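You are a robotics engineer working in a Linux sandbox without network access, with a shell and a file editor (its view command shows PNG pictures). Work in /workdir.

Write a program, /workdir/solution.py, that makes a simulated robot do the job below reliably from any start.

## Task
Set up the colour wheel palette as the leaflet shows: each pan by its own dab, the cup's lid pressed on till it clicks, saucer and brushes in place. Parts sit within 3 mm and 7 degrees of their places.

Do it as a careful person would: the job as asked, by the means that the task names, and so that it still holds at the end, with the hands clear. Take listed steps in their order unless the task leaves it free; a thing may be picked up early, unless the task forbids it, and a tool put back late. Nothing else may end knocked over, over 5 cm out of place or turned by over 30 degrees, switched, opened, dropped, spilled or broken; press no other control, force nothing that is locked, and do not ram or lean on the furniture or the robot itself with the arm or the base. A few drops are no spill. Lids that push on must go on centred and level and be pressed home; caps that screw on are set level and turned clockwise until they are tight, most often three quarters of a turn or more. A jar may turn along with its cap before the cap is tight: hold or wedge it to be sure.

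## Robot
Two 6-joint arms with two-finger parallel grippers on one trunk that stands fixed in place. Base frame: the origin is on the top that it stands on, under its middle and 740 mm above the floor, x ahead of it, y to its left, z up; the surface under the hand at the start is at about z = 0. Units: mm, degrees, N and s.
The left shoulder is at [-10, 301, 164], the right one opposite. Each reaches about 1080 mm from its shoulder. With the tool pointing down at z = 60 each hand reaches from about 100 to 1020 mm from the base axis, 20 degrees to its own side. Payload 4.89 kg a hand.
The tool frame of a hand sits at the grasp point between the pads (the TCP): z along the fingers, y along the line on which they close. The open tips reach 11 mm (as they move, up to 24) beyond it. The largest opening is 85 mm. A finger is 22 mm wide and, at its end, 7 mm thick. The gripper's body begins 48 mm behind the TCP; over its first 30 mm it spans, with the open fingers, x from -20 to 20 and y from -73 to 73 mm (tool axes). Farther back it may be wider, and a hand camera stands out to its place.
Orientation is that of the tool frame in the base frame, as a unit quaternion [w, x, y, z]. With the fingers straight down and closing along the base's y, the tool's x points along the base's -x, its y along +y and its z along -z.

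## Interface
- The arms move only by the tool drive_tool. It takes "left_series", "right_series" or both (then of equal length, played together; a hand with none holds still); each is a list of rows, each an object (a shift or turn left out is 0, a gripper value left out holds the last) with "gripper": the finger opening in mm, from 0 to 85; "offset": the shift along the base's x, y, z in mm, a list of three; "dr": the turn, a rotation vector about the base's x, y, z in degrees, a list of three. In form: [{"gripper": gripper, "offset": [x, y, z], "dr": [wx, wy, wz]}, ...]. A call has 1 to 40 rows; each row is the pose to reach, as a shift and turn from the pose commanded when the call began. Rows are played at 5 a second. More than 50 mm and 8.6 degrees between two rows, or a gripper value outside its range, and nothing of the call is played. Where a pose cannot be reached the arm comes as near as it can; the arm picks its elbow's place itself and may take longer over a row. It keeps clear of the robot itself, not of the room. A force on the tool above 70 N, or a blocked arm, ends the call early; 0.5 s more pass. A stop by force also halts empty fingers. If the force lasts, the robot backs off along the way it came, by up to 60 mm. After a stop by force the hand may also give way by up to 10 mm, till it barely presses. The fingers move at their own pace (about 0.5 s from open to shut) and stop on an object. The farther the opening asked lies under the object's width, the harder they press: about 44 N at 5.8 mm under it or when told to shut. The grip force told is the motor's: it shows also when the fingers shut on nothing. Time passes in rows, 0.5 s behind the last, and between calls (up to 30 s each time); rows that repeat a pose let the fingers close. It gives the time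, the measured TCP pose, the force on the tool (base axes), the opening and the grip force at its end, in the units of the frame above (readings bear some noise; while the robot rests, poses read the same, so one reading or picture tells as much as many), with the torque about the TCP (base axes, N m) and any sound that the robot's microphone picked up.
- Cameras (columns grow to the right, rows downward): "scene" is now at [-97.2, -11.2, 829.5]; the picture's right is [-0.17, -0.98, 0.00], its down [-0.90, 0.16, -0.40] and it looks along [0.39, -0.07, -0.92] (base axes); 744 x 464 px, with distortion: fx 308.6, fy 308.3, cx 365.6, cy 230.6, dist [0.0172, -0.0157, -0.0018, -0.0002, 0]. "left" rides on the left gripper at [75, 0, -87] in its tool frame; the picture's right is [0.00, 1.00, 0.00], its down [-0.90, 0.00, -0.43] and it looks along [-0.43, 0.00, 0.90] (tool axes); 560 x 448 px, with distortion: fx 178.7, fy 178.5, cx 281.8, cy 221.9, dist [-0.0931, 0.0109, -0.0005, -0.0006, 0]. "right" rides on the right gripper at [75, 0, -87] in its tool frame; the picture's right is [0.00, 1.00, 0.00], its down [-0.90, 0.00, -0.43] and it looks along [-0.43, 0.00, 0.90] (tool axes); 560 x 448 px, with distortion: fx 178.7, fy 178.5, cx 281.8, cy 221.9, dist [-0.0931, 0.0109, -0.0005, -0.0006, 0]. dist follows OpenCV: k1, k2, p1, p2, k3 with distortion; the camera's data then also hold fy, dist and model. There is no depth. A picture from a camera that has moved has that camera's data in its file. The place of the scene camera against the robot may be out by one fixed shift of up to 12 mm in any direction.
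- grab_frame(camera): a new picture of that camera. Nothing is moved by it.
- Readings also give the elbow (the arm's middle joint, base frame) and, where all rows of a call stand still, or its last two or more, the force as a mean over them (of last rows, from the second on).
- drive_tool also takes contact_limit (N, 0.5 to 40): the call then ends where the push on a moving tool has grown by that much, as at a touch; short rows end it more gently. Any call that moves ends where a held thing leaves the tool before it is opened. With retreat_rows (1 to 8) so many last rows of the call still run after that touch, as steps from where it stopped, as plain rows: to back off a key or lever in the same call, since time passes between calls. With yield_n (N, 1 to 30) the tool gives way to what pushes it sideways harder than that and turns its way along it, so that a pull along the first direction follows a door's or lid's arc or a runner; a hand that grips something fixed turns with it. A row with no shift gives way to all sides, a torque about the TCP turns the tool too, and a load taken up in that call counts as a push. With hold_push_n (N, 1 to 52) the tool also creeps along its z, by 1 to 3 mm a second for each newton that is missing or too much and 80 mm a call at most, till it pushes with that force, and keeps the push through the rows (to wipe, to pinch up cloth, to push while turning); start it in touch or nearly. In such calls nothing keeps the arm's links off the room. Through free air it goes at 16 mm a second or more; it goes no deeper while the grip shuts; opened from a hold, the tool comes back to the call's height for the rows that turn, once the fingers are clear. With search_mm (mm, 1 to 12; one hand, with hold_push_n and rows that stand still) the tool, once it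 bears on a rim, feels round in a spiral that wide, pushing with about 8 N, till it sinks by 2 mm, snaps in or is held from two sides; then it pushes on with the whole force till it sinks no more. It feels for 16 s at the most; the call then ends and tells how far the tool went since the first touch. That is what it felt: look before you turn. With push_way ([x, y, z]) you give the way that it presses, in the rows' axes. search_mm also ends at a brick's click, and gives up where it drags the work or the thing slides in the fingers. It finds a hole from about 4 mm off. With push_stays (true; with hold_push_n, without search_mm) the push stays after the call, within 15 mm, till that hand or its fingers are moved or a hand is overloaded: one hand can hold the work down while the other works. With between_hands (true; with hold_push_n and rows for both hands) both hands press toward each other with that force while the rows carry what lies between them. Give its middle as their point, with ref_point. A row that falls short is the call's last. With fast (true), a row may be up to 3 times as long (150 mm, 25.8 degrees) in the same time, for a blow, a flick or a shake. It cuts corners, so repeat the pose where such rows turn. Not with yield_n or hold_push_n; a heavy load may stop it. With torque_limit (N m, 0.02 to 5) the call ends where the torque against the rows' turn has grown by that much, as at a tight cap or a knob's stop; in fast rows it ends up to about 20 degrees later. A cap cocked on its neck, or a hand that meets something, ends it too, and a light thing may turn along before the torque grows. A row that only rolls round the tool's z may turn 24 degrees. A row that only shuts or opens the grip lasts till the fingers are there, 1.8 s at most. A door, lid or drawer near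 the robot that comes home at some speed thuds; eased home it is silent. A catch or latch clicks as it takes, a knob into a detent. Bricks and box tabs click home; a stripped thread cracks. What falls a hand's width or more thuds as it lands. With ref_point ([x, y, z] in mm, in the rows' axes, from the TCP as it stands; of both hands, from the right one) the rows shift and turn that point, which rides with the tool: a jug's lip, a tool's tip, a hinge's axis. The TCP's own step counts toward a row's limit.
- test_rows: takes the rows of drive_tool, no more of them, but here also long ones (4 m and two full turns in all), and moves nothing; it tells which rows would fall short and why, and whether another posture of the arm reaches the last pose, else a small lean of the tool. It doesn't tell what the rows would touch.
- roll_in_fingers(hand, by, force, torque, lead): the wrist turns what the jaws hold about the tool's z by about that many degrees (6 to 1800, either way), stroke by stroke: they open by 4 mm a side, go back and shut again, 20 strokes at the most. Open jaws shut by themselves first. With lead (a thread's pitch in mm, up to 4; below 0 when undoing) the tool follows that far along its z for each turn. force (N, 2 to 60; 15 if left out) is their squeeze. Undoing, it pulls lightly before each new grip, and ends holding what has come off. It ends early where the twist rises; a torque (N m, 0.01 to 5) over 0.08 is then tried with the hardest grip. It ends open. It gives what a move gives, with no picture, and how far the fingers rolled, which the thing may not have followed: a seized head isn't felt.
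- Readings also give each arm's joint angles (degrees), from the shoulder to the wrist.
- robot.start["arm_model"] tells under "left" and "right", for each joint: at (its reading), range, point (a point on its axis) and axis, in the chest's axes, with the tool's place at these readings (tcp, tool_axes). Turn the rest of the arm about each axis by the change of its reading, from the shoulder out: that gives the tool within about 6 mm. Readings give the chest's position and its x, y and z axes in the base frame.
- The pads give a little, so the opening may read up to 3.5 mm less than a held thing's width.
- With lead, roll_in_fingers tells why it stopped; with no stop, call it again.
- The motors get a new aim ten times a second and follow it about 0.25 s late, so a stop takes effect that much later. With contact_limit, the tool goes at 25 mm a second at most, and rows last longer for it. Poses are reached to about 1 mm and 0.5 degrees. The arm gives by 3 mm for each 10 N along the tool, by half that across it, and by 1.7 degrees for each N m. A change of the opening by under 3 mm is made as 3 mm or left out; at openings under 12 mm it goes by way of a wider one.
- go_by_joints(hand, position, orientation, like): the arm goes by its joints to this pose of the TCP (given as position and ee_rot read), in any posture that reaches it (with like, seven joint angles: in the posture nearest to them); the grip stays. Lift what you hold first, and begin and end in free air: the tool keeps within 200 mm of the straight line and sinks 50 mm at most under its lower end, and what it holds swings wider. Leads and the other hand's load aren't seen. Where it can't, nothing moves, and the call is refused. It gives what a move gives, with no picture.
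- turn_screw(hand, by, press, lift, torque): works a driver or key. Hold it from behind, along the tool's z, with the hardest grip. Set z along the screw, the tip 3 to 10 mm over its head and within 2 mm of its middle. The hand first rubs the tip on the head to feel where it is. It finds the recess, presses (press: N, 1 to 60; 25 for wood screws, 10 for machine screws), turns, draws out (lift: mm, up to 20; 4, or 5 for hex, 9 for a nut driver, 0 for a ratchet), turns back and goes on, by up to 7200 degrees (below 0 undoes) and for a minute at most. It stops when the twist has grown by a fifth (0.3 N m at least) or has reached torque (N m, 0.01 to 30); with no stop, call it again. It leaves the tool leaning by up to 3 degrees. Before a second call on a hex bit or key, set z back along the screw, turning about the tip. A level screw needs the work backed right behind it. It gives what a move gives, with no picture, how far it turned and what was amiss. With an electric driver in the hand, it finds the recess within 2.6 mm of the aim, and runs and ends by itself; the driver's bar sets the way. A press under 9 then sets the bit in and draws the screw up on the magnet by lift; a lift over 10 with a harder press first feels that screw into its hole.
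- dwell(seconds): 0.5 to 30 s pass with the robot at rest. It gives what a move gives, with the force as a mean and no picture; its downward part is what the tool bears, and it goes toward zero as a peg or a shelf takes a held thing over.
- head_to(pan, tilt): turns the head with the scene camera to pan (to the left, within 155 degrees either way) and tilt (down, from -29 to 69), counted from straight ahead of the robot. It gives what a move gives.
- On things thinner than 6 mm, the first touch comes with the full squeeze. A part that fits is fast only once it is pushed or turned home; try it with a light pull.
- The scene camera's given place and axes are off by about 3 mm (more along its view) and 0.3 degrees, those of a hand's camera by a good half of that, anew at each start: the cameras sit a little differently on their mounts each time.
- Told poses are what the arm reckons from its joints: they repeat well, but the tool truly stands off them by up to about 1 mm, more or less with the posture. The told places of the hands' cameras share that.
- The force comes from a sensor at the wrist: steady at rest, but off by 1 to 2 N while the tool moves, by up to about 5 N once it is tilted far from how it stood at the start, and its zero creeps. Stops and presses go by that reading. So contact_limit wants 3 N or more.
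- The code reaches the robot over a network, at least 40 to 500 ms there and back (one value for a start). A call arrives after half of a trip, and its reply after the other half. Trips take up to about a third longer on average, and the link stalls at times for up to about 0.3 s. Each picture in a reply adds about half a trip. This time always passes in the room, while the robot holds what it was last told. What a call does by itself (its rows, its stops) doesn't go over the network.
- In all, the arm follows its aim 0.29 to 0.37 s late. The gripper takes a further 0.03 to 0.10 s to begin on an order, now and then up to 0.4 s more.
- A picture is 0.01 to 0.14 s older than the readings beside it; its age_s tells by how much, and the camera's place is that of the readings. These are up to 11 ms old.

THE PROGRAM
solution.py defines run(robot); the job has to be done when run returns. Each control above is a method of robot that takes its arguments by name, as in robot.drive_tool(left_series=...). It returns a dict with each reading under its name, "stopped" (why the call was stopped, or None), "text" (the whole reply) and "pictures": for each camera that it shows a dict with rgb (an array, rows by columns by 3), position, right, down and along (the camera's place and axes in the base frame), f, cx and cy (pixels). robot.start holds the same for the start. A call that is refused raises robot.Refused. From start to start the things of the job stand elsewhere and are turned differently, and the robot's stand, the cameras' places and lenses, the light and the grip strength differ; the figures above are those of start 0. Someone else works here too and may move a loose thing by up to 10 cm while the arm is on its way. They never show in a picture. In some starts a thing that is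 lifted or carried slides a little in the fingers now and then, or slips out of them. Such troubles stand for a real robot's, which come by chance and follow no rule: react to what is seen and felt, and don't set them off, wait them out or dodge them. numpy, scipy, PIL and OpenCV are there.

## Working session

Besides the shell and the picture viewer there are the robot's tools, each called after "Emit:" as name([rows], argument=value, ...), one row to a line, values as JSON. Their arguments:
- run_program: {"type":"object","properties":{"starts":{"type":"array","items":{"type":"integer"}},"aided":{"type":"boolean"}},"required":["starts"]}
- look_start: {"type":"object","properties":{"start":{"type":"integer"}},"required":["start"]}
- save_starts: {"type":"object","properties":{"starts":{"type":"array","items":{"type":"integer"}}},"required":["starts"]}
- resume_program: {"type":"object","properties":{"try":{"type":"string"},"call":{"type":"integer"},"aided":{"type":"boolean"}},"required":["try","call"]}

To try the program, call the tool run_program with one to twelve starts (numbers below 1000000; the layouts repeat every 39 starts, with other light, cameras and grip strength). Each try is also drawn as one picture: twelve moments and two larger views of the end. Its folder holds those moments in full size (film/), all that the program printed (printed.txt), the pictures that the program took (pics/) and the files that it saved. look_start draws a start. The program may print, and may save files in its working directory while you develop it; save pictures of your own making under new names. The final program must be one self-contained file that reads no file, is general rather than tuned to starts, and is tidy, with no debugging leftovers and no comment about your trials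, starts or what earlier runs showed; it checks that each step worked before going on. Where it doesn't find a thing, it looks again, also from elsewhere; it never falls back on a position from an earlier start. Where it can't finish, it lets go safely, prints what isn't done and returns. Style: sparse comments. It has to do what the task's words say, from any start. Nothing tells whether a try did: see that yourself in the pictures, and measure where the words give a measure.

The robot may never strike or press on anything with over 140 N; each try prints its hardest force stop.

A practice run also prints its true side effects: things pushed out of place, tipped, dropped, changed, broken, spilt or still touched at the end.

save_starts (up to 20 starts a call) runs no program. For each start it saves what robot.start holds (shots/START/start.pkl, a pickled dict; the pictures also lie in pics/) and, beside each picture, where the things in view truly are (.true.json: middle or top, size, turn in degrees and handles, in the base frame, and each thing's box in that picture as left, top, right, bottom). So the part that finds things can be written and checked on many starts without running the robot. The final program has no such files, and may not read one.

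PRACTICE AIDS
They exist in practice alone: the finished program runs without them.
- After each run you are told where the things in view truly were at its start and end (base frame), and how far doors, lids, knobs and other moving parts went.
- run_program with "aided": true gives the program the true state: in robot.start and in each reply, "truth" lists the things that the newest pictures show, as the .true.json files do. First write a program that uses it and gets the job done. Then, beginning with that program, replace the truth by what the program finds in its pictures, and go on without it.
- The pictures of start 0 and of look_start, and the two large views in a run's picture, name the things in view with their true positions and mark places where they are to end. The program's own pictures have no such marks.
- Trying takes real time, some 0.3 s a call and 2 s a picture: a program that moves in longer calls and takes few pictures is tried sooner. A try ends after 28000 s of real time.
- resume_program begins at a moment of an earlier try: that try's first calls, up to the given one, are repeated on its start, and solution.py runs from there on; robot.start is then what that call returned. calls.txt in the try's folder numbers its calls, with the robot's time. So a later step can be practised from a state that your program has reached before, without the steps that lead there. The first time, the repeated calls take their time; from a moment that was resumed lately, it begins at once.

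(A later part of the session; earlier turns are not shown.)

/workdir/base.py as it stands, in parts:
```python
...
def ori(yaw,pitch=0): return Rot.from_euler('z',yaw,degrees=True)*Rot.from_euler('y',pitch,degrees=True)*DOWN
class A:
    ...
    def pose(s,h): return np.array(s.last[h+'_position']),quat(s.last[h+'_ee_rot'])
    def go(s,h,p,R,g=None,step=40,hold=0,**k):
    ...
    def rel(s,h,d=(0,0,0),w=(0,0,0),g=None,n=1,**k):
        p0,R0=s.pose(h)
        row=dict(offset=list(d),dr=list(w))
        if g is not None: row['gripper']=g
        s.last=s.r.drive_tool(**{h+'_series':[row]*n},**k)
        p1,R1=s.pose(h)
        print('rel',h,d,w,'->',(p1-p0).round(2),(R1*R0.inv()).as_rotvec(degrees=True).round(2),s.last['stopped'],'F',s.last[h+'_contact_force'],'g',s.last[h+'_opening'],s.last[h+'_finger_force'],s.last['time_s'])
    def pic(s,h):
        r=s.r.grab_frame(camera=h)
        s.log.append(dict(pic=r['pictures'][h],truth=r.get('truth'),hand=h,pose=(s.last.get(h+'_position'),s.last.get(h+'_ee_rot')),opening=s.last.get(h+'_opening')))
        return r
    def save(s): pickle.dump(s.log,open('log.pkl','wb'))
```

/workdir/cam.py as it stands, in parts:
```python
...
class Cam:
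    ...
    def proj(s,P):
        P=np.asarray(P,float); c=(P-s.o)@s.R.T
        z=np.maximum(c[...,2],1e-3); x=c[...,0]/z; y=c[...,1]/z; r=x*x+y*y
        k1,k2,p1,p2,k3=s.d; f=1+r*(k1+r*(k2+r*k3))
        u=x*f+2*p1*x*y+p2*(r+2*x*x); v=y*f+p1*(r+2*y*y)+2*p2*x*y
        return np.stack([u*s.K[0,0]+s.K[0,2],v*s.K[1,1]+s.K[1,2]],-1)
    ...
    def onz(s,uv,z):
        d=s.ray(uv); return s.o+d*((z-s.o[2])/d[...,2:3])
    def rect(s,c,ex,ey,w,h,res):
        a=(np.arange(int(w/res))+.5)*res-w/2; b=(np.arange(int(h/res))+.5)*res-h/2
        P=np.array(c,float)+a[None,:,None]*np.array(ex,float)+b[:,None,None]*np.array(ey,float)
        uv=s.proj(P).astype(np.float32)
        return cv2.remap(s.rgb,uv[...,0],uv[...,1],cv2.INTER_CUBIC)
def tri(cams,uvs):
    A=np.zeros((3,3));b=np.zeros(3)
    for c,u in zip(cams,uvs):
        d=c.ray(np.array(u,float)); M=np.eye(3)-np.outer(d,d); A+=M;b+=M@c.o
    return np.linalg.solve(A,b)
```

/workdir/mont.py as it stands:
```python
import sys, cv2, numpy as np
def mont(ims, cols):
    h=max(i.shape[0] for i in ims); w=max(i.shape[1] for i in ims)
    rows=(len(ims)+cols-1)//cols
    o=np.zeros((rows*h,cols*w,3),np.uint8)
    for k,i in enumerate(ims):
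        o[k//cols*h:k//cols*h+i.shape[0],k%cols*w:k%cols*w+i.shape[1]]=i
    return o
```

View /workdir/tmp/a.png

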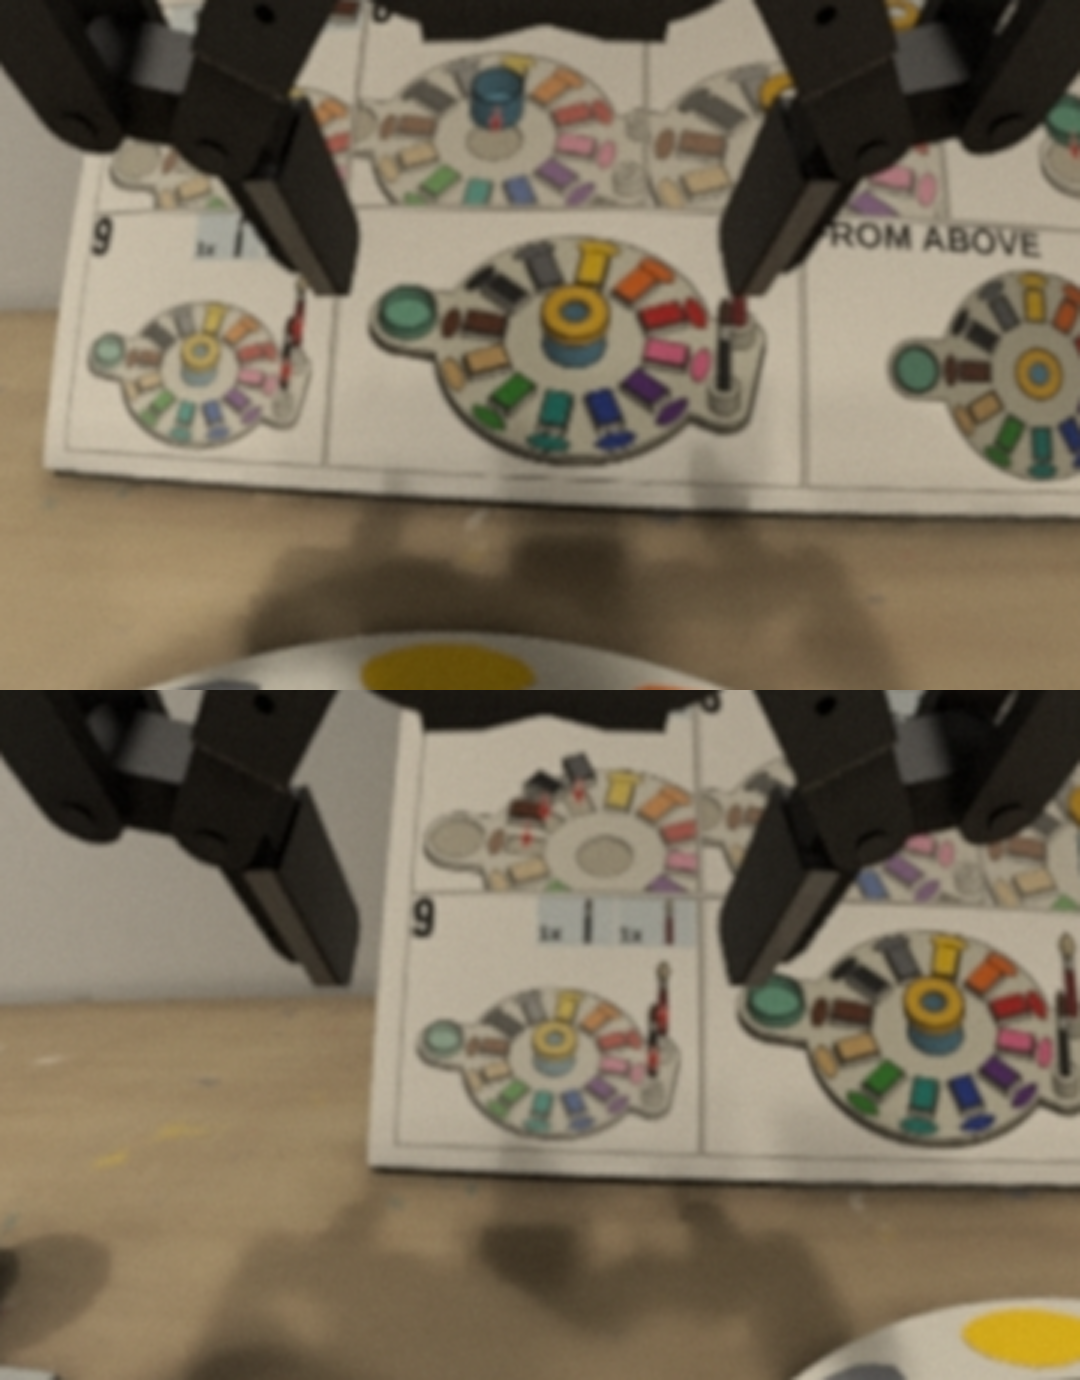

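```bash
cd /workdir; python3 -c "
import pickle,cv2
from mont import *
from cam import *
ims=[]
for s in [0,1,4,15,21,33,3,19,26]:
    d=pickle.load(open(f'shots/{s}/start.pkl','rb'))
    c=Cam(d['pictures']['scene'])
    im=c.rect([350,-100,0],[0,-1,0],[-1,0,0],1900,1100,3)[...,::-1].copy()
    for x in range(-100,900,100):
        v=int((900-x)/3); cv2.line(im,(0,v),(700,v),(0,0,255) if x%500==0 else (90,90,90),1)
    for y in range(-1000,900,100):
        u=int((850-y)/3); cv2.line(im,(u,0),(u,700),(0,0,255) if y%500==0 else (90,90,90),1)
    cv2.putText(im,str(s),(5,20),0,.7,(0,255,255),2)
    ims.append(im)
cv2.imwrite('tmp/a.png',mont(ims,3))
"
```

```text
(no output)
```

View /workdir/tmp/a.png

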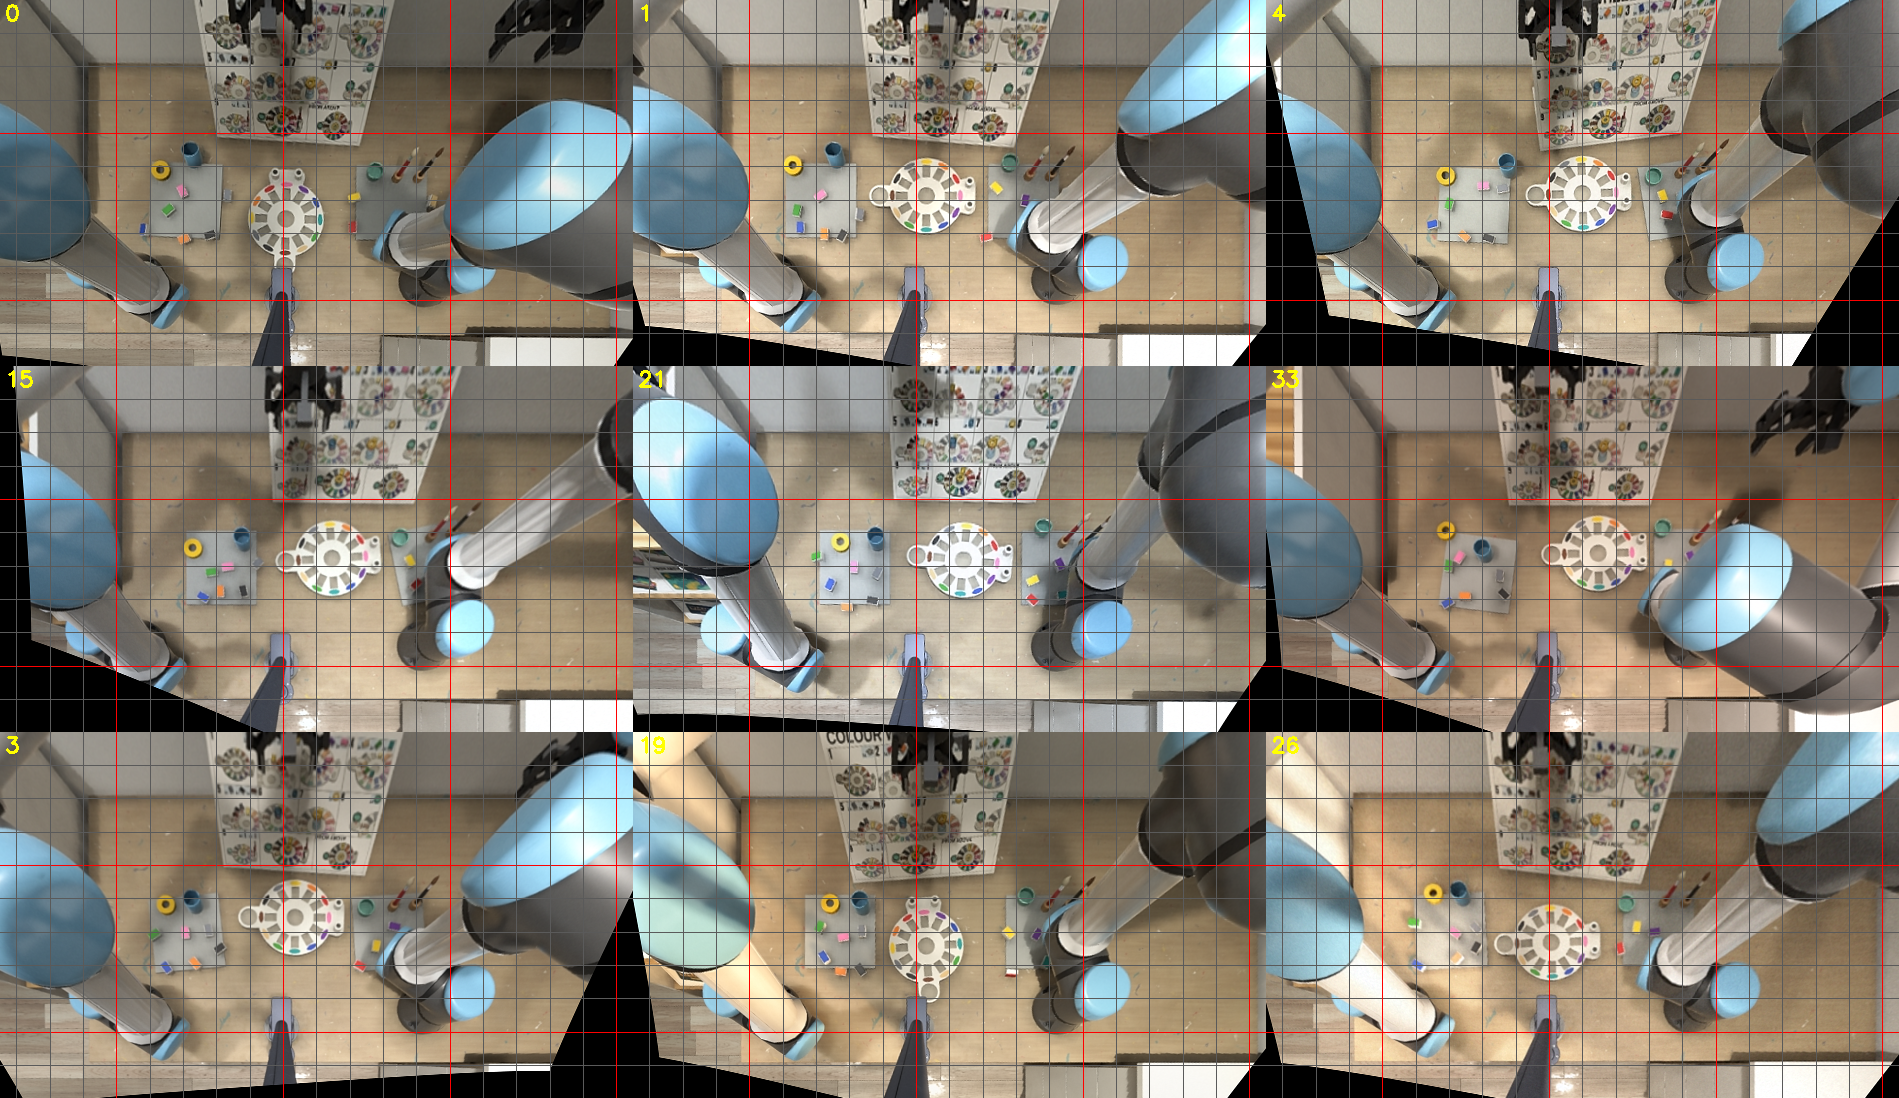

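```bash
cd /workdir; python3 -c "
import pickle,cv2
from mont import *
from cam import *
L=pickle.load(open('runs/004_start0/log.pkl','rb'))
C=[Cam(l['pic']) for l in L]
S=Cam(pickle.load(open('shots/0/start.pkl','rb'))['pictures']['scene'])
def f(u,v): return (559-((u+.5)/1.5-.5),447-((v+.5)/1.5-.5))
def g(u,v): return (160+(u+.5)/4-.5,40+(v+.5)/4-.5)
print('top right',tri([C[2],S],[f(1566-840,155),g(976,73)]))
print('top left',tri([C[4],S],[f(168-840+840,830-672),g(318,123)]))
print('foot r',tri([C[2],S],[f(1546-840,445),g(969,506)]))
print('foot l',tri([C[2],S],[f(1145-840,440),g(433,556)]))
print('panel top far',tri([C[1],S],[f(42,226),(72,96)]))
print('panel foot',C[1].onz(f(115,358),0))
print('mast',C[9].onz(f(1565-840,1005-672),0),C[9].onz(f(1620-840,1072-672),0))
d=pickle.load(open('shots/21/start.pkl','rb'))
cv2.imwrite('tmp/a.png',mont([cv2.resize(im[...,::-1],None,fx=1.3,fy=1.3) for im in [pickle.load(open('shots/33/start.pkl','rb'))['pictures']['scene']['rgb'],cv2.imread('runs/005_start1/film.png')[:464,:744,::-1]]],2))
"; ls runs/005_start1/film; python3 -c "
import cv2;print(cv2.imread('/workdir/runs/005_start1/film.png').shape)"
```

```text
top right [ 615.64884663 -238.88553975  264.48172719]
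top left [711.36209941 228.83444897 184.33134612]
foot r [ 462.10076508 -228.96785271    1.20560548]
foot l [4.86562966e+02 1.97410091e+02 1.06454493e-01]
panel top far [682.08853163 625.57860845 234.82007957]
panel foot [661.35850552 582.10736917   0.        ]
mast [ 47.11283055 -10.88819548   0.        ] [28.55191709 40.75440944  0.        ]
00_0s.png
01_6s.png
02_12s.png
03_17s.png
04_23s.png
05_29s.png
06_29s.png
07_35s.png
08_40s.png
09_45s.png
10_50s.png
11_51s.png
(1000, 1280, 3)
```

View /workdir/runs/005_start1/film.png

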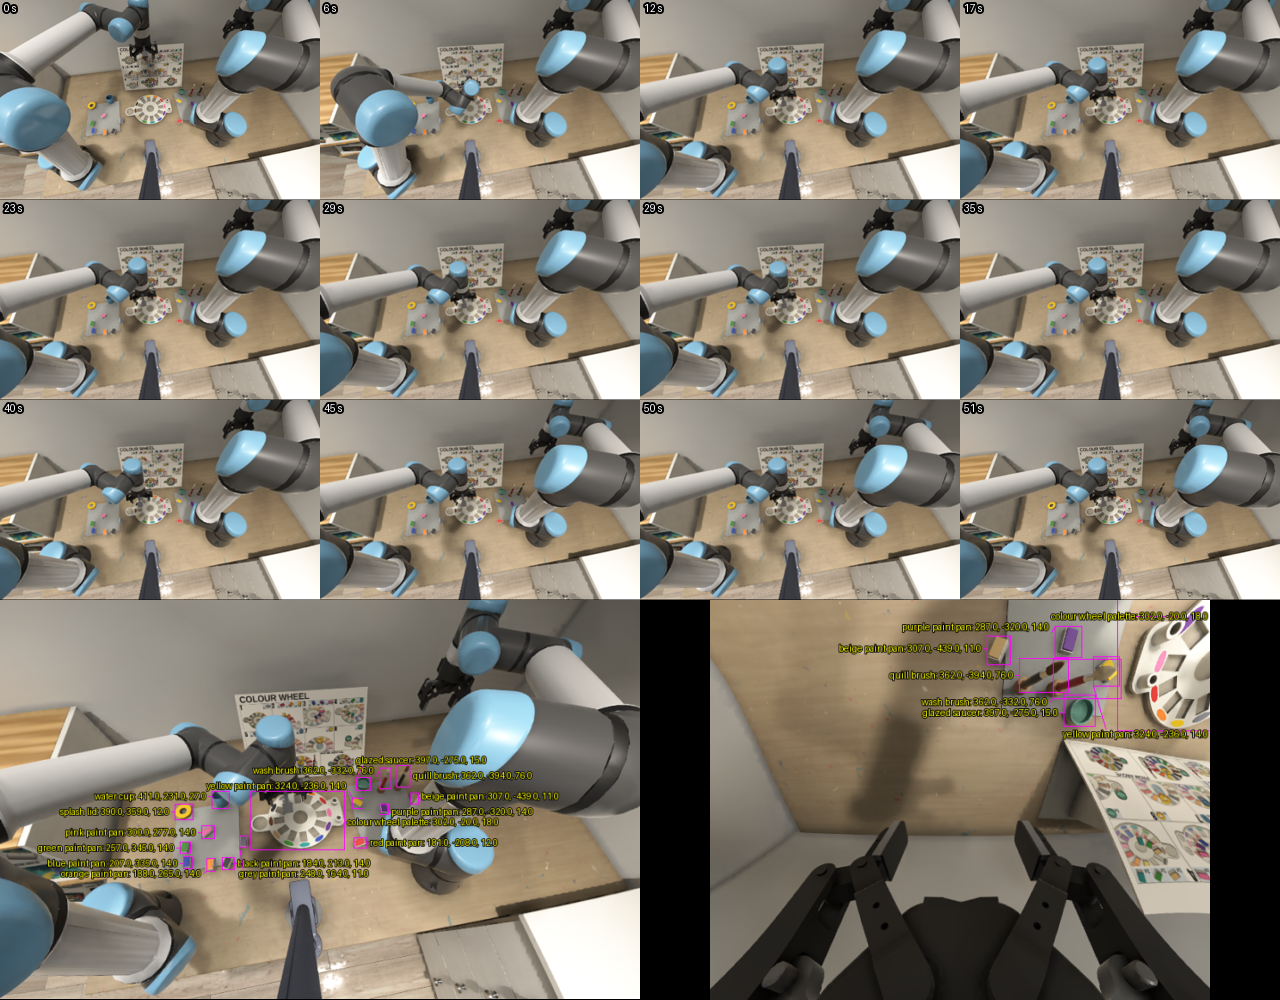

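```bash
cd /workdir; cat > fit0.py <<'E'
import numpy as np, cv2
from scipy.optimize import least_squares
from scipy.spatial.transform import Rotation as Rot
def rz(a):
    c,s=np.cos(np.radians(a)),np.sin(np.radians(a)); return np.array([[c,-s,0],[s,c,0],[0,0,1]])
def sample(img,uv):
    return cv2.remap(img,uv[...,0].astype(np.float32),uv[...,1].astype(np.float32),cv2.INTER_CUBIC,borderMode=cv2.BORDER_REPLICATE)
def rect_edge(c,a,L,W,n=(6,4)):
    P=[];N=[]
    for s in (-1,1):
        for t in np.linspace(-.38,.38,n[0]): P.append([t*L,s*W/2,0]);N.append([0,s,0])
        for t in np.linspace(-.33,.33,n[1]): P.append([s*L/2,t*W,0]);N.append([s,0,0])
    return np.array(P)@rz(a).T+c,np.array(N,float)@rz(a).T
def circ(c,r,n=24):
    a=np.arange(n)*2*np.pi/n; N=np.c_[np.cos(a),np.sin(a),0*a]; return N*r+c,N
def edges(cam,img,P,N,reach):
    a=cam.proj(P); T=np.cross(N,[0,0,1.]); t=cam.proj(P+.1*T)-a; n=np.c_[t[:,1],-t[:,0]]; n/=np.linalg.norm(n,axis=1,keepdims=True)
    n*=np.sign(((cam.proj(P+.1*N)-a)*n).sum(1))[:,None]
    s=np.arange(-reach-1,reach+1.01,.25)
    pr=sample(img,a[:,None]+s[None,:,None]*n[:,None])
    g=pr[:,6:]-pr[:,:-6]; s=s[3:-3]
    k=g[:,1:-1].argmax(1)+1; i=np.arange(len(k))
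    l,m,r=g[i,k-1],g[i,k],g[i,k+1]
    d=s[k]+.25*np.clip(.5*(l-r)/np.minimum(l-2*m+r,-1e-6),-1,1)
    h,w=img.shape[:2]
    ok=(m>=l)&(m>=r)&(m>5)&(a[:,0]>3)&(a[:,0]<w-4)&(a[:,1]>3)&(a[:,1]<h-4)
    return a+d[:,None]*n,n,ok
def pal_model(rw=72,L=35.2,W=23.2,rc=24.6,rs=136,R=110):
    E=[rect_edge(rz(30*k)@[rw,0,0],30*k,L,W) for k in range(12)]+[circ([0,0,0],rc),circ([-rs,0,0],rc)]
    return np.vstack([e[0] for e in E]),np.vstack([e[1] for e in E])
def fit_pal(cam,x):
    img=cam.rgb.astype(np.float32).mean(2); P,N=pal_model(); x=np.array(x,float)
    def f(x): 
        R=Rot.from_rotvec([x[4],x[5],0],degrees=True).as_matrix()@rz(x[3]); return P@R.T+x[:3],N@R.T
    for reach in (6,3,2,2):
        q,n,ok=edges(cam,img,*f(x),reach)
        r=least_squares(lambda x:((cam.proj(f(x)[0])-q)*n).sum(1)[ok],x,loss='cauchy',f_scale=reach/5); x=r.x
    return x,ok.sum(),np.median(abs(r.fun))
E
python3 -c "
import pickle
from cam import *
from fit0 import *
np.set_printoptions(suppress=True,precision=2)
L=pickle.load(open('runs/004_start0/log.pkl','rb'))
C=[Cam(l['pic']) for l in L]
for i in [6,7,8,9,10,13,14]:
    x,n,r=fit_pal(C[i],[238,-9,12,-1,0,0]); print(i,x,n,r)
    cam=C[i];img=cam.rgb.astype(np.float32).mean(2)
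    def f(y): 
        P,N=pal_model(72,*y[6:]);R=Rot.from_rotvec([y[4],y[5],0],degrees=True).as_matrix()@rz(y[3]); return P@R.T+y[:3],N@R.T
    y=np.r_[x,35.2,23.2,24.6,136]
    q,n,ok=edges(cam,img,*f(y),2)
    r=least_squares(lambda x:((cam.proj(f(x)[0])-q)*n).sum(1)[ok],y,loss='cauchy',f_scale=.4); print('   ',r.x,np.median(abs(r.fun)))
def f(u,v): return (559-((u+.5)/1.5-.5),447-((v+.5)/1.5-.5))
for uv in ([f(381,267),f(1211-840,209),f(361,982-672),f(1092-840,1039-672)],[f(456,267),f(1307-840,210),f(482,984-672)]):
    p=tri([C[i] for i in [6,7,8,9][:len(uv)]],uv); print(p,(p-[238,-9,0])@rz(-1))
"

```

```text
6 [237.6   -8.69  12.31  -0.94  -0.22   0.26] 281 0.14369653704924923
    [237.59  -8.69  12.39  -0.95  -0.22   0.35  35.09  23.26  24.86 135.71] 0.12367214902215175
7 [237.9   -8.47  12.58  -0.93  -0.08  -0.01] 269 0.16209535924106466
    [237.9   -8.48  12.57  -0.93  -0.1    0.06  35.22  23.25  24.95 135.91] 0.1501065664263616
8 [237.88  -8.39  12.52  -0.89   0.05  -0.05] 185 0.15619069683372433
    [237.85  -8.41  12.38  -0.89   0.08  -0.21  35.16  23.35  25.02 136.  ] 0.11733236117350442
9 [237.09  -7.54  12.28  -0.85   0.23  -0.03] 276 0.16649135844346666
    [237.07  -7.57  12.23  -0.86   0.26  -0.03  35.19  23.19  24.8  135.99] 0.13956517025057774
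10 [237.86  -8.75  11.77  -0.92   0.09  -0.01] 242 0.13905888601182936
    [237.88  -8.5   11.97  -0.91   0.11  -0.02  34.87  22.94  24.66 135.9 ] 0.1113318165312113
13 [235.33  -6.7   16.22  -0.81   0.26   0.06] 283 0.09915646421748377
    [235.31  -6.71  16.23  -0.8    0.21   0.06  35.28  23.28  24.93 135.86] 0.08578045011236461
14 [235.17  -7.04  16.45  -0.8    0.14   0.12] 288 0.11003871515714199
    [235.17  -6.95  16.38  -0.82   0.13   0.09  35.15  23.22  24.85 135.95] 0.09498234480422954
[361.91  22.7   32.89] [123.34  33.85  32.89]
[359.47 -43.07  34.83] [122.05 -31.95  34.83]
```

```bash
cd /workdir; cat base.py cam.py fit0.py > solution.py; cat >> solution.py <<'E'
def run(robot):
    np.set_printoptions(suppress=True,precision=2)
    a=A(robot); h='left'
    def down(z,step=1.0,lim=4,n=None):
        p0,_=a.pose(h); n=int((p0[2]-z)/step)+1
        rows=[dict(offset=[0,0,-(p0[2]-z)*i/n]) for i in range(1,n+1)]
        a.last=robot.drive_tool(left_series=rows,contact_limit=lim)
        print('down',a.last[h+'_position'],a.last['stopped'],a.last[h+'_contact_force'],a.last[h+'_wrist_torque'],a.last[h+'_opening'],a.last['time_s'])
    a.go(h,[300,150,200],ori(0))
    a.go(h,[170,90,35],ori(90),g=22); down(18); print(a.last['text'])
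    a.go(h,[170,90,35],ori(90),g=60); down(10)
    a.go(h,[200,90,120],ori(60))
    a.go(h,[330,280,90],ori(0),g=50); a.pic(h)
    a.go(h,[300,277,75],ori(-54)); a.pic(h)
    a.go(h,[300,277,39],ori(-54),g=36); a.pic(h)
    a.rel(h,g=18,n=3); a.pic(h)
    a.go(h,[300,277,80],ori(-54)); a.pic(h)
    W=np.array([302,-32.])+rz(-90)[:2,:2]@[72,0]
    a.go(h,[*W,80],ori(-90))
    a.go(h,[*W,50],ori(-90)); r=a.pic(h)
    x,n,res=fit_pal(Cam(r['pictures'][h]),[302,-32,12,-90,0,0]); print(x,n,res)
    for d in [(0,0),(1.2,0),(-1.2,0),(0,1.2),(0,-1.2),(2.4,0),(0,2.4),(0,-2.4)]:
        a.go(h,[*(W+d),49],ori(-90)); down(33); r=a.pic(h)
        print(d,fit_pal(Cam(r['pictures'][h]),x)[0])
        a.rel(h,(0,0,9))
    for d in [(2.,0),(0,2.5),(-2,-2)]:
        a.go(h,[*(W+d),47],ori(-90))
        a.last=robot.drive_tool(left_series=[dict(offset=[0,0,0])]*5,hold_push_n=8,search_mm=4)
        print(d,{k:v for k,v in a.last.items() if not k.startswith(('right','chest','truth','text','head'))})
        r=a.pic(h); print(fit_pal(Cam(r['pictures'][h]),x)[0])
        p,_=a.pose(h); a.rel(h,(0,0,49-p[2]))
    a.save()
E
```

```text
(no output)
```

Emit:
run_program(starts=[1], aided=true)

```text
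start 1: the program ran to its end; ended at 147 s after 63 calls; force stops 0; side effects: none; picture: runs/006_start1/film.png
truly, at the start (base frame, mm): colour wheel palette middle [302.0, -20.0, 18.0], turned -90.0 degrees; blue paint pan middle [207.0, 335.0, 14.0], turned 179.0 degrees; orange paint pan middle [188.0, 265.0, 14.0], turned 178.0 degrees; black paint pan middle [184.0, 213.0, 14.0], turned -28.0 degrees; green paint pan middle [257.0, 345.0, 14.0], turned 170.0 degrees; pink paint pan middle [300.0, 277.0, 14.0], turned 126.0 degrees; grey paint pan middle [248.0, 164.0, 11.0], turned -6.0 degrees; red paint pan middle [181.0, -208.0, 12.0], turned -81.0 degrees; teal paint pan middle [175.0, -315.0, 12.0], turned -138.0 degrees; brown paint pan middle [184.0, -418.0, 14.0], turned -80.0 degrees; yellow paint pan middle [324.0, -236.0, 14.0], turned 44.0 degrees; purple paint pan middle [287.0, -320.0, 14.0], turned -9.0 degrees; beige paint pan middle [307.0, -439.0, 11.0], turned -24.0 degrees; wash brush middle [362.0, -332.0, 76.0], turned -90.0 degrees; quill brush middle [362.0, -394.0, 76.0], turned -90.0 degrees; water cup middle [411.0, 231.0, 27.0], turned -64.0 degrees
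truly, at the end (base frame, mm): colour wheel palette middle [302.0, -20.0, 18.0], turned -90.0 degrees; blue paint pan middle [207.0, 335.0, 14.0], turned 179.0 degrees; orange paint pan middle [188.0, 265.0, 14.0], turned 178.0 degrees; black paint pan middle [184.0, 213.0, 14.0], turned -28.0 degrees; green paint pan middle [257.0, 345.0, 14.0], turned 170.0 degrees; pink paint pan middle [233.0, 273.0, 14.0], turned 128.0 degrees; grey paint pan middle [248.0, 164.0, 11.0], turned -6.0 degrees; red paint pan middle [181.0, -208.0, 12.0], turned -81.0 degrees; teal paint pan middle [175.0, -315.0, 12.0], turned -138.0 degrees; brown paint pan middle [184.0, -418.0, 14.0], turned -80.0 degrees; yellow paint pan middle [324.0, -236.0, 14.0], turned 44.0 degrees; purple paint pan middle [287.0, -320.0, 14.0], turned -9.0 degrees; beige paint pan middle [307.0, -439.0, 11.0], turned -24.0 degrees; wash brush middle [362.0, -332.0, 76.0], turned -90.0 degrees; quill brush middle [362.0, -394.0, 76.0], turned -90.0 degrees; water cup middle [411.0, 231.0, 27.0], turned -64.0 degrees
ne F [1.3, -0.3, -0.6] [0.02, 0.19, 0.0] g 18.0 0.1 85.5
(2.0, 0) {'stopped': None, 'time_s': 103.7, 'left_position': [305.5, -106.8, 38.4], 'left_ee_rot': [0.0, 0.702, 0.712, 0.005], 'left_contact_force': [2.9, 7.2, 8.0], 'left_mean force': [1.12, 1.02, 7.21], 'left_wrist_torque': [0.0, -0.06, 0.05], 'left_opening': 18.4, 'left_finger_force': 0.0, 'left_joint angles': [51.9, 25.1, 0.0, 108.1, 133.1, 90.5, -37.2], 'left_elbow': [166.0, 274.0, 549.2], "left joints allow a turn about the tool's z of": [130.0, -210.0], 'the left tool went since the first touch': [0.8, -2.8, -0.7], 'pictures': {}}
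[301.08 -34.02  12.85 -90.03  -0.01   0.12]
rel left (0, 0, np.float64(10.600000000000001)) (0, 0, 0) -> [-1.8 -1.4  6.9] [-0.25  0.4  -0.24] None F [0.0, -0.4, -1.2] g 18.0 0.0 105.3
left [ 302.  -101.5   47. ] err [ 0.8 -0.7  0.3] [-0.24  0.08 -0.  ] None F [0.4, -0.2, -0.5] [0.03, 0.04, 0.01] g 18.0 0.2 106.5
(0, 2.5) {'stopped': None, 'time_s': 124.4, 'left_position': [301.0, -102.7, 39.1], 'left_ee_rot': [0.002, 0.706, 0.708, -0.003], 'left_contact_force': [-0.5, -5.6, 8.5], 'left_mean force': [0.25, 0.06, 7.16], 'left_wrist_torque': [-0.05, 0.27, 0.08], 'left_opening': 18.4, 'left_finger_force': 0.1, 'left_joint angles': [51.7, 24.3, 0.0, 109.4, 133.9, 89.7, -38.2], 'left_elbow': [163.1, 277.8, 550.9], "left joints allow a turn about the tool's z of": [130.0, -210.0], 'the left tool went since the first touch': [-1.6, -0.7, -0.2], 'pictures': {}}
[301.29 -34.21  13.01 -90.06  -0.04   0.16]
rel left (0, 0, np.float64(9.899999999999999)) (0, 0, 0) -> [0.5 2.6 5.8] [0.16 0.   1.13] None F [0.8, 0.1, -0.6] g 18.0 0.1 126.1
left [ 300. -106.   47.] err [-0.3 -0.3  0.5] [ 0.16  0.   -0.32] None F [0.5, 0.0, -0.3] [-0.01, 0.08, 0.02] g 18.0 0.1 127.3
(-2, -2) {'stopped': None, 'time_s': 145.3, 'left_position': [298.3, -108.0, 38.9], 'left_ee_rot': [-0.002, 0.705, 0.71, 0.001], 'left_contact_force': [0.7, 4.8, 7.9], 'left_mean force': [0.06, 0.27, 7.27], 'left_wrist_torque': [0.03, 0.19, -0.01], 'left_opening': 18.7, 'left_finger_force': 0.4, 'left_joint angles': [52.4, 24.9, 0.0, 108.3, 133.0, 90.1, -37.2], 'left_elbow': [164.0, 274.0, 550.0], "left joints allow a turn about the tool's z of": [130.0, -210.0], 'the left tool went since the first touch': [-1.9, -1.4, -0.5], 'pictures': {}}
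[301.18 -34.22  12.78 -90.05  -0.08   0.17]
rel left (0, 0, np.float64(10.100000000000001)) (0, 0, 0) -> [-0.4 -0.9  6.4] [-0.08 -0.08 -0.  ] None F [0.2, 0.2, -0.8] g 18.0 0.1 146.9
```

```bash
cd /workdir; cut -c1-200 runs/006_start1/printed.txt | grep -v "^right\|^chest\|^head\|^left_[ewj]" | head -28; python3 -c "
import pickle
L=pickle.load(open('runs/006_start1/log.pkl','rb'))
for l in L[:6]:
    print(l['pose'][0],[(t['centre'],t['yaw']) for t in l['truth'] if 'pink' in t['name']])
print(L[0]['truth'][0])
"
```

```text
left [300 150 200] err [-0.1 -0.6 -0.2] [-0.34 -0.23  0.  ] None F [0.0, 0.1, -0.5] [-0.03, 0.01, 0.0] g 85.1 0.1 2.2
left [170  90  35] err [-0.3  0.5  0.4] [0.   0.32 0.16] None F [0.7, 0.3, -0.2] [-0.06, 0.09, 0.02] g 22.0 0.0 5.7
down [170.3, 90.2, 24.3] stopped in row 14 (left hand): the force on the tool changed by as much as was asked; the commanded pose now lies on the row's line, as far along as the tool got [0.1, -0.7, 0
time_s: 9.2
left_position: [170.3, 90.2, 24.3]
left_contact_force: [0.1, -0.7, 0.2]
left_opening: 22.0
left_finger_force: 0.1
left joints allow a turn about the tool's z of: [310.0, -30.0]
stopped in row 14 (left hand): the force on the tool changed by as much as was asked; the commanded pose now lies on the row's line, as far along as the tool got
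left [170  90  35] err [-0.4  0.5 -0.6] [-0.24 -0.08  0.  ] None F [0.8, -0.7, -0.6] [0.08, 0.12, 0.0] g 59.9 0.1 11.0
down [170.1, 90.0, 19.2] stopped in row 19 (left hand): the force on the tool changed by as much as was asked; the commanded pose now lies on the row's line, as far along as the tool got [1.1, -0.4, -
left [200  90 120] err [-0.5  0.6 -0.1] [ 0.2   0.11 -0.1 ] None F [1.1, -0.1, -1.4] [0.0, 0.14, 0.0] g 59.9 0.0 17.3
left [330 280  90] err [ 0.7 -0.1  0. ] [-0.34  0.11 -0.23] None F [0.8, -0.3, 0.3] [0.01, 0.09, 0.0] g 50.0 0.0 19.8
left [300 277  75] err [ 0.  -0.1  0.1] [-0.1  -0.2   0.25] None F [1.7, 0.0, -0.2] [0.0, 0.25, 0.02] g 50.0 0.0 22.7
left [300 277  39] err [-0.3 -0.2 -0.2] [-0.1  -0.2   0.25] None F [0.8, -0.3, 0.2] [0.01, 0.09, 0.02] g 36.0 0.0 25.0
rel left (0, 0, 0) (0, 0, 0) -> [0.1 0.  0. ] [ 0.1   0.46 -0.  ] None F [1.0, -0.8, -0.4] g 18.0 0.1 27.2
left [300 277  80] err [-0.9 -0.2  0.1] [-0.05 -0.36 -0.26] None F [0.4, 0.9, -0.2] [-0.14, 0.06, -0.01] g 18.0 0.1 29.1
left [ 302. -104.   80.] err [ 0.8  0.  -0.3] [0.4  0.08 0.08] None F [0.3, -0.1, -0.4] [-0.04, 0.06, -0.01] g 18.0 0.1 32.5
left [ 302. -104.   50.] err [-0.1  0.4 -0.2] [0.24 0.08 0.16] None F [1.0, 0.4, -0.6] [-0.06, 0.15, 0.03] g 18.0 0.0 33.6
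[300.94 -34.15  13.25 -90.07  -0.11   0.1 ] 246 0.20202577873475508
left [ 302. -104.   49.] err [-0.2 -0.5  0.2] [-0.41  0.08 -0.32] None F [1.0, 0.0, -0.4] [-0.03, 0.15, 0.03] g 18.0 0.0 35.3
down [302.0, -104.5, 39.5] stopped in row 13 (left hand): the force on the tool changed by as much as was asked; the commanded pose now lies on the row's line, as far along as the tool got [1.1, 0.4, 
(0, 0) [301.14 -33.79  13.27 -90.04  -0.12   0.15]
rel left (0, 0, 9) (0, 0, 0) -> [0.  0.1 8.7] [-0.16  0.    0.  ] None F [0.5, 0.4, -1.2] g 18.0 0.0 40.4
left [ 303.2 -104.    49. ] err [-0.2  0.6  0.1] [ 0.   -0.32  0.16] None F [0.5, 0.2, -0.6] [-0.07, 0.06, 0.0] g 18.0 0.0 41.5
down [303.0, -103.7, 39.5] stopped in row 13 (left hand): the force on the tool changed by as much as was asked; the commanded pose now lies on the row's line, as far along as the tool got [0.4, -0.4,
(1.2, 0) [300.91 -34.14  13.1  -90.03  -0.09   0.15]
[330.7, 279.9, 90.0] [([300.0, 277.0, 14.0], 126.0)]
[300.0, 276.9, 75.1] [([233.0, 273.0, 14.0], 128.0)]
[299.7, 276.8, 38.8] [([233.0, 273.0, 14.0], 128.0)]
[299.8, 276.8, 38.8] [([233.0, 273.0, 14.0], 128.0)]
[299.1, 276.8, 80.1] [([233.0, 273.0, 14.0], 128.0)]
[301.9, -103.6, 49.8] [([233.0, 273.0, 14.0], 128.0)]
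{'name': 'colour wheel palette', 'centre': [302.0, -20.0, 18.0], 'size': [311.0, 220.0, 36.0], 'yaw': -90.0, 'tilt': 0, 'foot_top_z': [0.0, 36.0]}
```

```bash
cd /workdir; cat base.py cam.py fit0.py > solution.py; cat >> solution.py <<'E'
def run(robot):
    np.set_printoptions(suppress=True,precision=2)
    a=A(robot); h='left'
    def down(z,step=1.0,lim=4,n=None):
        p0,_=a.pose(h); n=int((p0[2]-z)/step)+1
        rows=[dict(offset=[0,0,-(p0[2]-z)*i/n]) for i in range(1,n+1)]
        a.last=robot.drive_tool(left_series=rows,contact_limit=lim)
        print('down',a.last[h+'_position'],(a.last['stopped'] or '')[:18],a.last[h+'_contact_force'],a.last[h+'_wrist_torque'],a.last[h+'_opening'],a.last['time_s'],[k for k in a.last if 'sound' in k or 'heard' in k])
    def tr(n):
        r=a.pic(h); t=[t for t in r['truth'] if n in t['name']]
        if t: print(n,t[0]['centre'],t[0]['yaw'],t[0]['tilt'],t[0]['foot_top_z']); return t[0]
    a.go(h,[300,150,200],ori(0))
    a.go(h,[300,277,75],ori(-54),g=50); t=tr('pink')
    a.go(h,[*t['centre'][:2],75],ori(t['yaw']-180)); t=tr('pink')
    a.go(h,[*t['centre'][:2],41],ori(t['yaw']-180),g=36); t=tr('pink')
    a.rel(h,g=18,n=3); tr('pink')
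    a.rel(h,(0,0,40)); tr('pink')
    W=np.array([302,-32.])+rz(-90)[:2,:2]@[72,0]
    a.go(h,[*W,80],ori(-90))
    a.go(h,[*W,54],ori(-90)); tr('pink')
    for d in [(0,0),(1.2,0),(-1.2,0),(0,1.2),(0,-1.2),(2.4,0),(0,2.4),(0,-2.4)]:
        a.go(h,[*(W+d),53],ori(-90)); down(36); tr('pink')
        p,_=a.pose(h); a.rel(h,(0,0,53-p[2]))
    for d in [(2.,0),(0,2.5),(-2,-2)]:
        a.go(h,[*(W+d),52],ori(-90))
        a.last=robot.drive_tool(left_series=[dict(offset=[0,0,0])]*2,hold_push_n=8,search_mm=4)
        print(d,{k:v for k,v in a.last.items() if not k.startswith(('right','chest','truth','text','head','left_j','left j','left_e'))})
        tr('pink')
        p,_=a.pose(h); a.rel(h,(0,0,56-p[2]))
    tr('palette')
    a.save()
E
```

```text
(no output)
```

Emit:
run_program(starts=[1], aided=true)

```text
start 1: the program ran to its end; ended at 78 s after 59 calls; force stops 0; side effects: wheel pink is still touched; picture: runs/007_start1/film.png
truly, at the start (base frame, mm): colour wheel palette middle [302.0, -20.0, 18.0], turned -90.0 degrees; blue paint pan middle [207.0, 335.0, 14.0], turned 179.0 degrees; orange paint pan middle [188.0, 265.0, 14.0], turned 178.0 degrees; black paint pan middle [184.0, 213.0, 14.0], turned -28.0 degrees; green paint pan middle [257.0, 345.0, 14.0], turned 170.0 degrees; pink paint pan middle [300.0, 277.0, 14.0], turned 126.0 degrees; grey paint pan middle [248.0, 164.0, 11.0], turned -6.0 degrees; red paint pan middle [181.0, -208.0, 12.0], turned -81.0 degrees; teal paint pan middle [175.0, -315.0, 12.0], turned -138.0 degrees; brown paint pan middle [184.0, -418.0, 14.0], turned -80.0 degrees; yellow paint pan middle [324.0, -236.0, 14.0], turned 44.0 degrees; purple paint pan middle [287.0, -320.0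, 14.0], turned -9.0 degrees; beige paint pan middle [307.0, -439.0, 11.0], turned -24.0 degrees; wash brush middle [362.0, -332.0, 76.0], turned -90.0 degrees; quill brush middle [362.0, -394.0, 76.0], turned -90.0 degrees; water cup middle [411.0, 231.0, 27.0], turned -64.0 degrees
truly, at the end (base frame, mm): colour wheel palette middle [302.0, -20.0, 18.0], turned -90.0 degrees; blue paint pan middle [207.0, 335.0, 14.0], turned 179.0 degrees; orange paint pan middle [188.0, 265.0, 14.0], turned 178.0 degrees; black paint pan middle [184.0, 213.0, 14.0], turned -28.0 degrees; green paint pan middle [257.0, 345.0, 14.0], turned 170.0 degrees; pink paint pan middle [302.0, -104.0, 27.0], turned 90.0 degrees; grey paint pan middle [248.0, 164.0, 11.0], turned -6.0 degrees; red paint pan middle [181.0, -208.0, 12.0], turned -81.0 degrees; teal paint pan middle [175.0, -315.0, 12.0], turned -138.0 degrees; brown paint pan middle [184.0, -418.0, 14.0], turned -80.0 degrees; yellow paint pan middle [324.0, -236.0, 14.0], turned 44.0 degrees; purple paint pan middle [287.0, -320.0, 14.0], turned -9.0 degrees; beige paint pan middle [307.0, -439.0, 11.0], turned -24.0 degrees; wash brush middle [362.0, -332.0, 76.0], turned -90.0 degrees; quill brush middle [362.0, -394.0, 76.0], turned -90.0 degrees; water cup middle [411.0, 231.0, 27.0], turned -64.0 degrees
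 sides; the commanded pose is now the measured one', 'time_s': 60.1, 'left_position': [302.2, -104.1, 45.8], 'left_contact_force': [0.3, 0.6, 0.1], 'left_mean force': [-0.12, 1.3, 6.03], 'left_wrist_torque': [-0.03, 0.11, 0.02], 'left_opening': 19.6, 'left_finger_force': 17.3, 'the left tool went since the first touch': [-2.0, -0.2, -5.9], 'stopped in row 2 (left hand)': 'it sank and bears again, or is held from two sides; the commanded pose is now the measured one', 'pictures': {}}
pink [302.0, -104.0, 17.0] 90.0 0 [9.0, 25.0]
rel left (0, 0, np.float64(10.200000000000003)) (0, 0, 0) -> [ 0.1  0.1 10.7] [0. 0. 0.] None F [0.7, 0.1, -1.0] g 19.6 18.0 61.7
left [ 302.  -101.5   52. ] err [-0.5  0.  -0.3] [-0.08 -0.08  0.16] None F [0.6, 0.1, -1.1] [-0.03, 0.08, 0.02] g 19.6 18.1 62.9
(0, 2.5) {'stopped': 'stopped in row 2 (left hand): it sank and bears again, or is held from two sides; the commanded pose is now the measured one', 'time_s': 67.0, 'left_position': [301.6, -103.4, 45.9], 'left_contact_force': [0.3, 0.5, -0.6], 'left_mean force': [-0.37, 0.55, 5.62], 'left_wrist_torque': [-0.05, 0.06, 0.0], 'left_opening': 19.6, 'left_finger_force': 17.9, 'the left tool went since the first touch': [-0.2, -1.6, -5.8], 'stopped in row 2 (left hand)': 'it sank and bears again, or is held from two sides; the commanded pose is now the measured one', 'pictures': {}}
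pink [302.0, -104.0, 17.0] 90.0 0 [9.0, 25.0]
rel left (0, 0, np.float64(10.100000000000001)) (0, 0, 0) -> [-0.2  0.1  9.9] [0. 0. 0.] None F [-0.8, 0.1, -1.3] g 19.6 17.9 68.6
left [ 300. -106.   52.] err [ 0.  -0.5  0. ] [ 0.08 -0.08  0.16] None F [0.5, 0.5, -0.8] [-0.07, 0.1, -0.01] g 19.6 17.4 69.8
(-2, -2) {'stopped': 'stopped in row 2 (left hand): it sank and bears again, or is held from two sides; the commanded pose is now the measured one', 'time_s': 75.3, 'left_position': [301.6, -104.0, 45.8], 'left_contact_force': [0.2, -0.1, 0.2], 'left_mean force': [0.62, 0.62, 6.34], 'left_wrist_torque': [0.02, 0.06, 0.01], 'left_opening': 19.6, 'left_finger_force': 17.8, 'the left tool went since the first touch': [1.5, 2.4, -6.0], 'stopped in row 2 (left hand)': 'it sank and bears again, or is held from two sides; the commanded pose is now the measured one', 'pictures': {}}
pink [302.0, -104.0, 17.0] 90.0 0 [9.0, 25.0]
rel left (0, 0, np.float64(10.200000000000003)) (0, 0, 0) -> [-0.1  0.1 10.2] [-0.16 -0.   -0.  ] None F [0.1, -0.4, -1.1] g 19.6 18.2 77.0
palette [302.0, -20.0, 18.0] -90.0 0 [0.0, 36.0]
```

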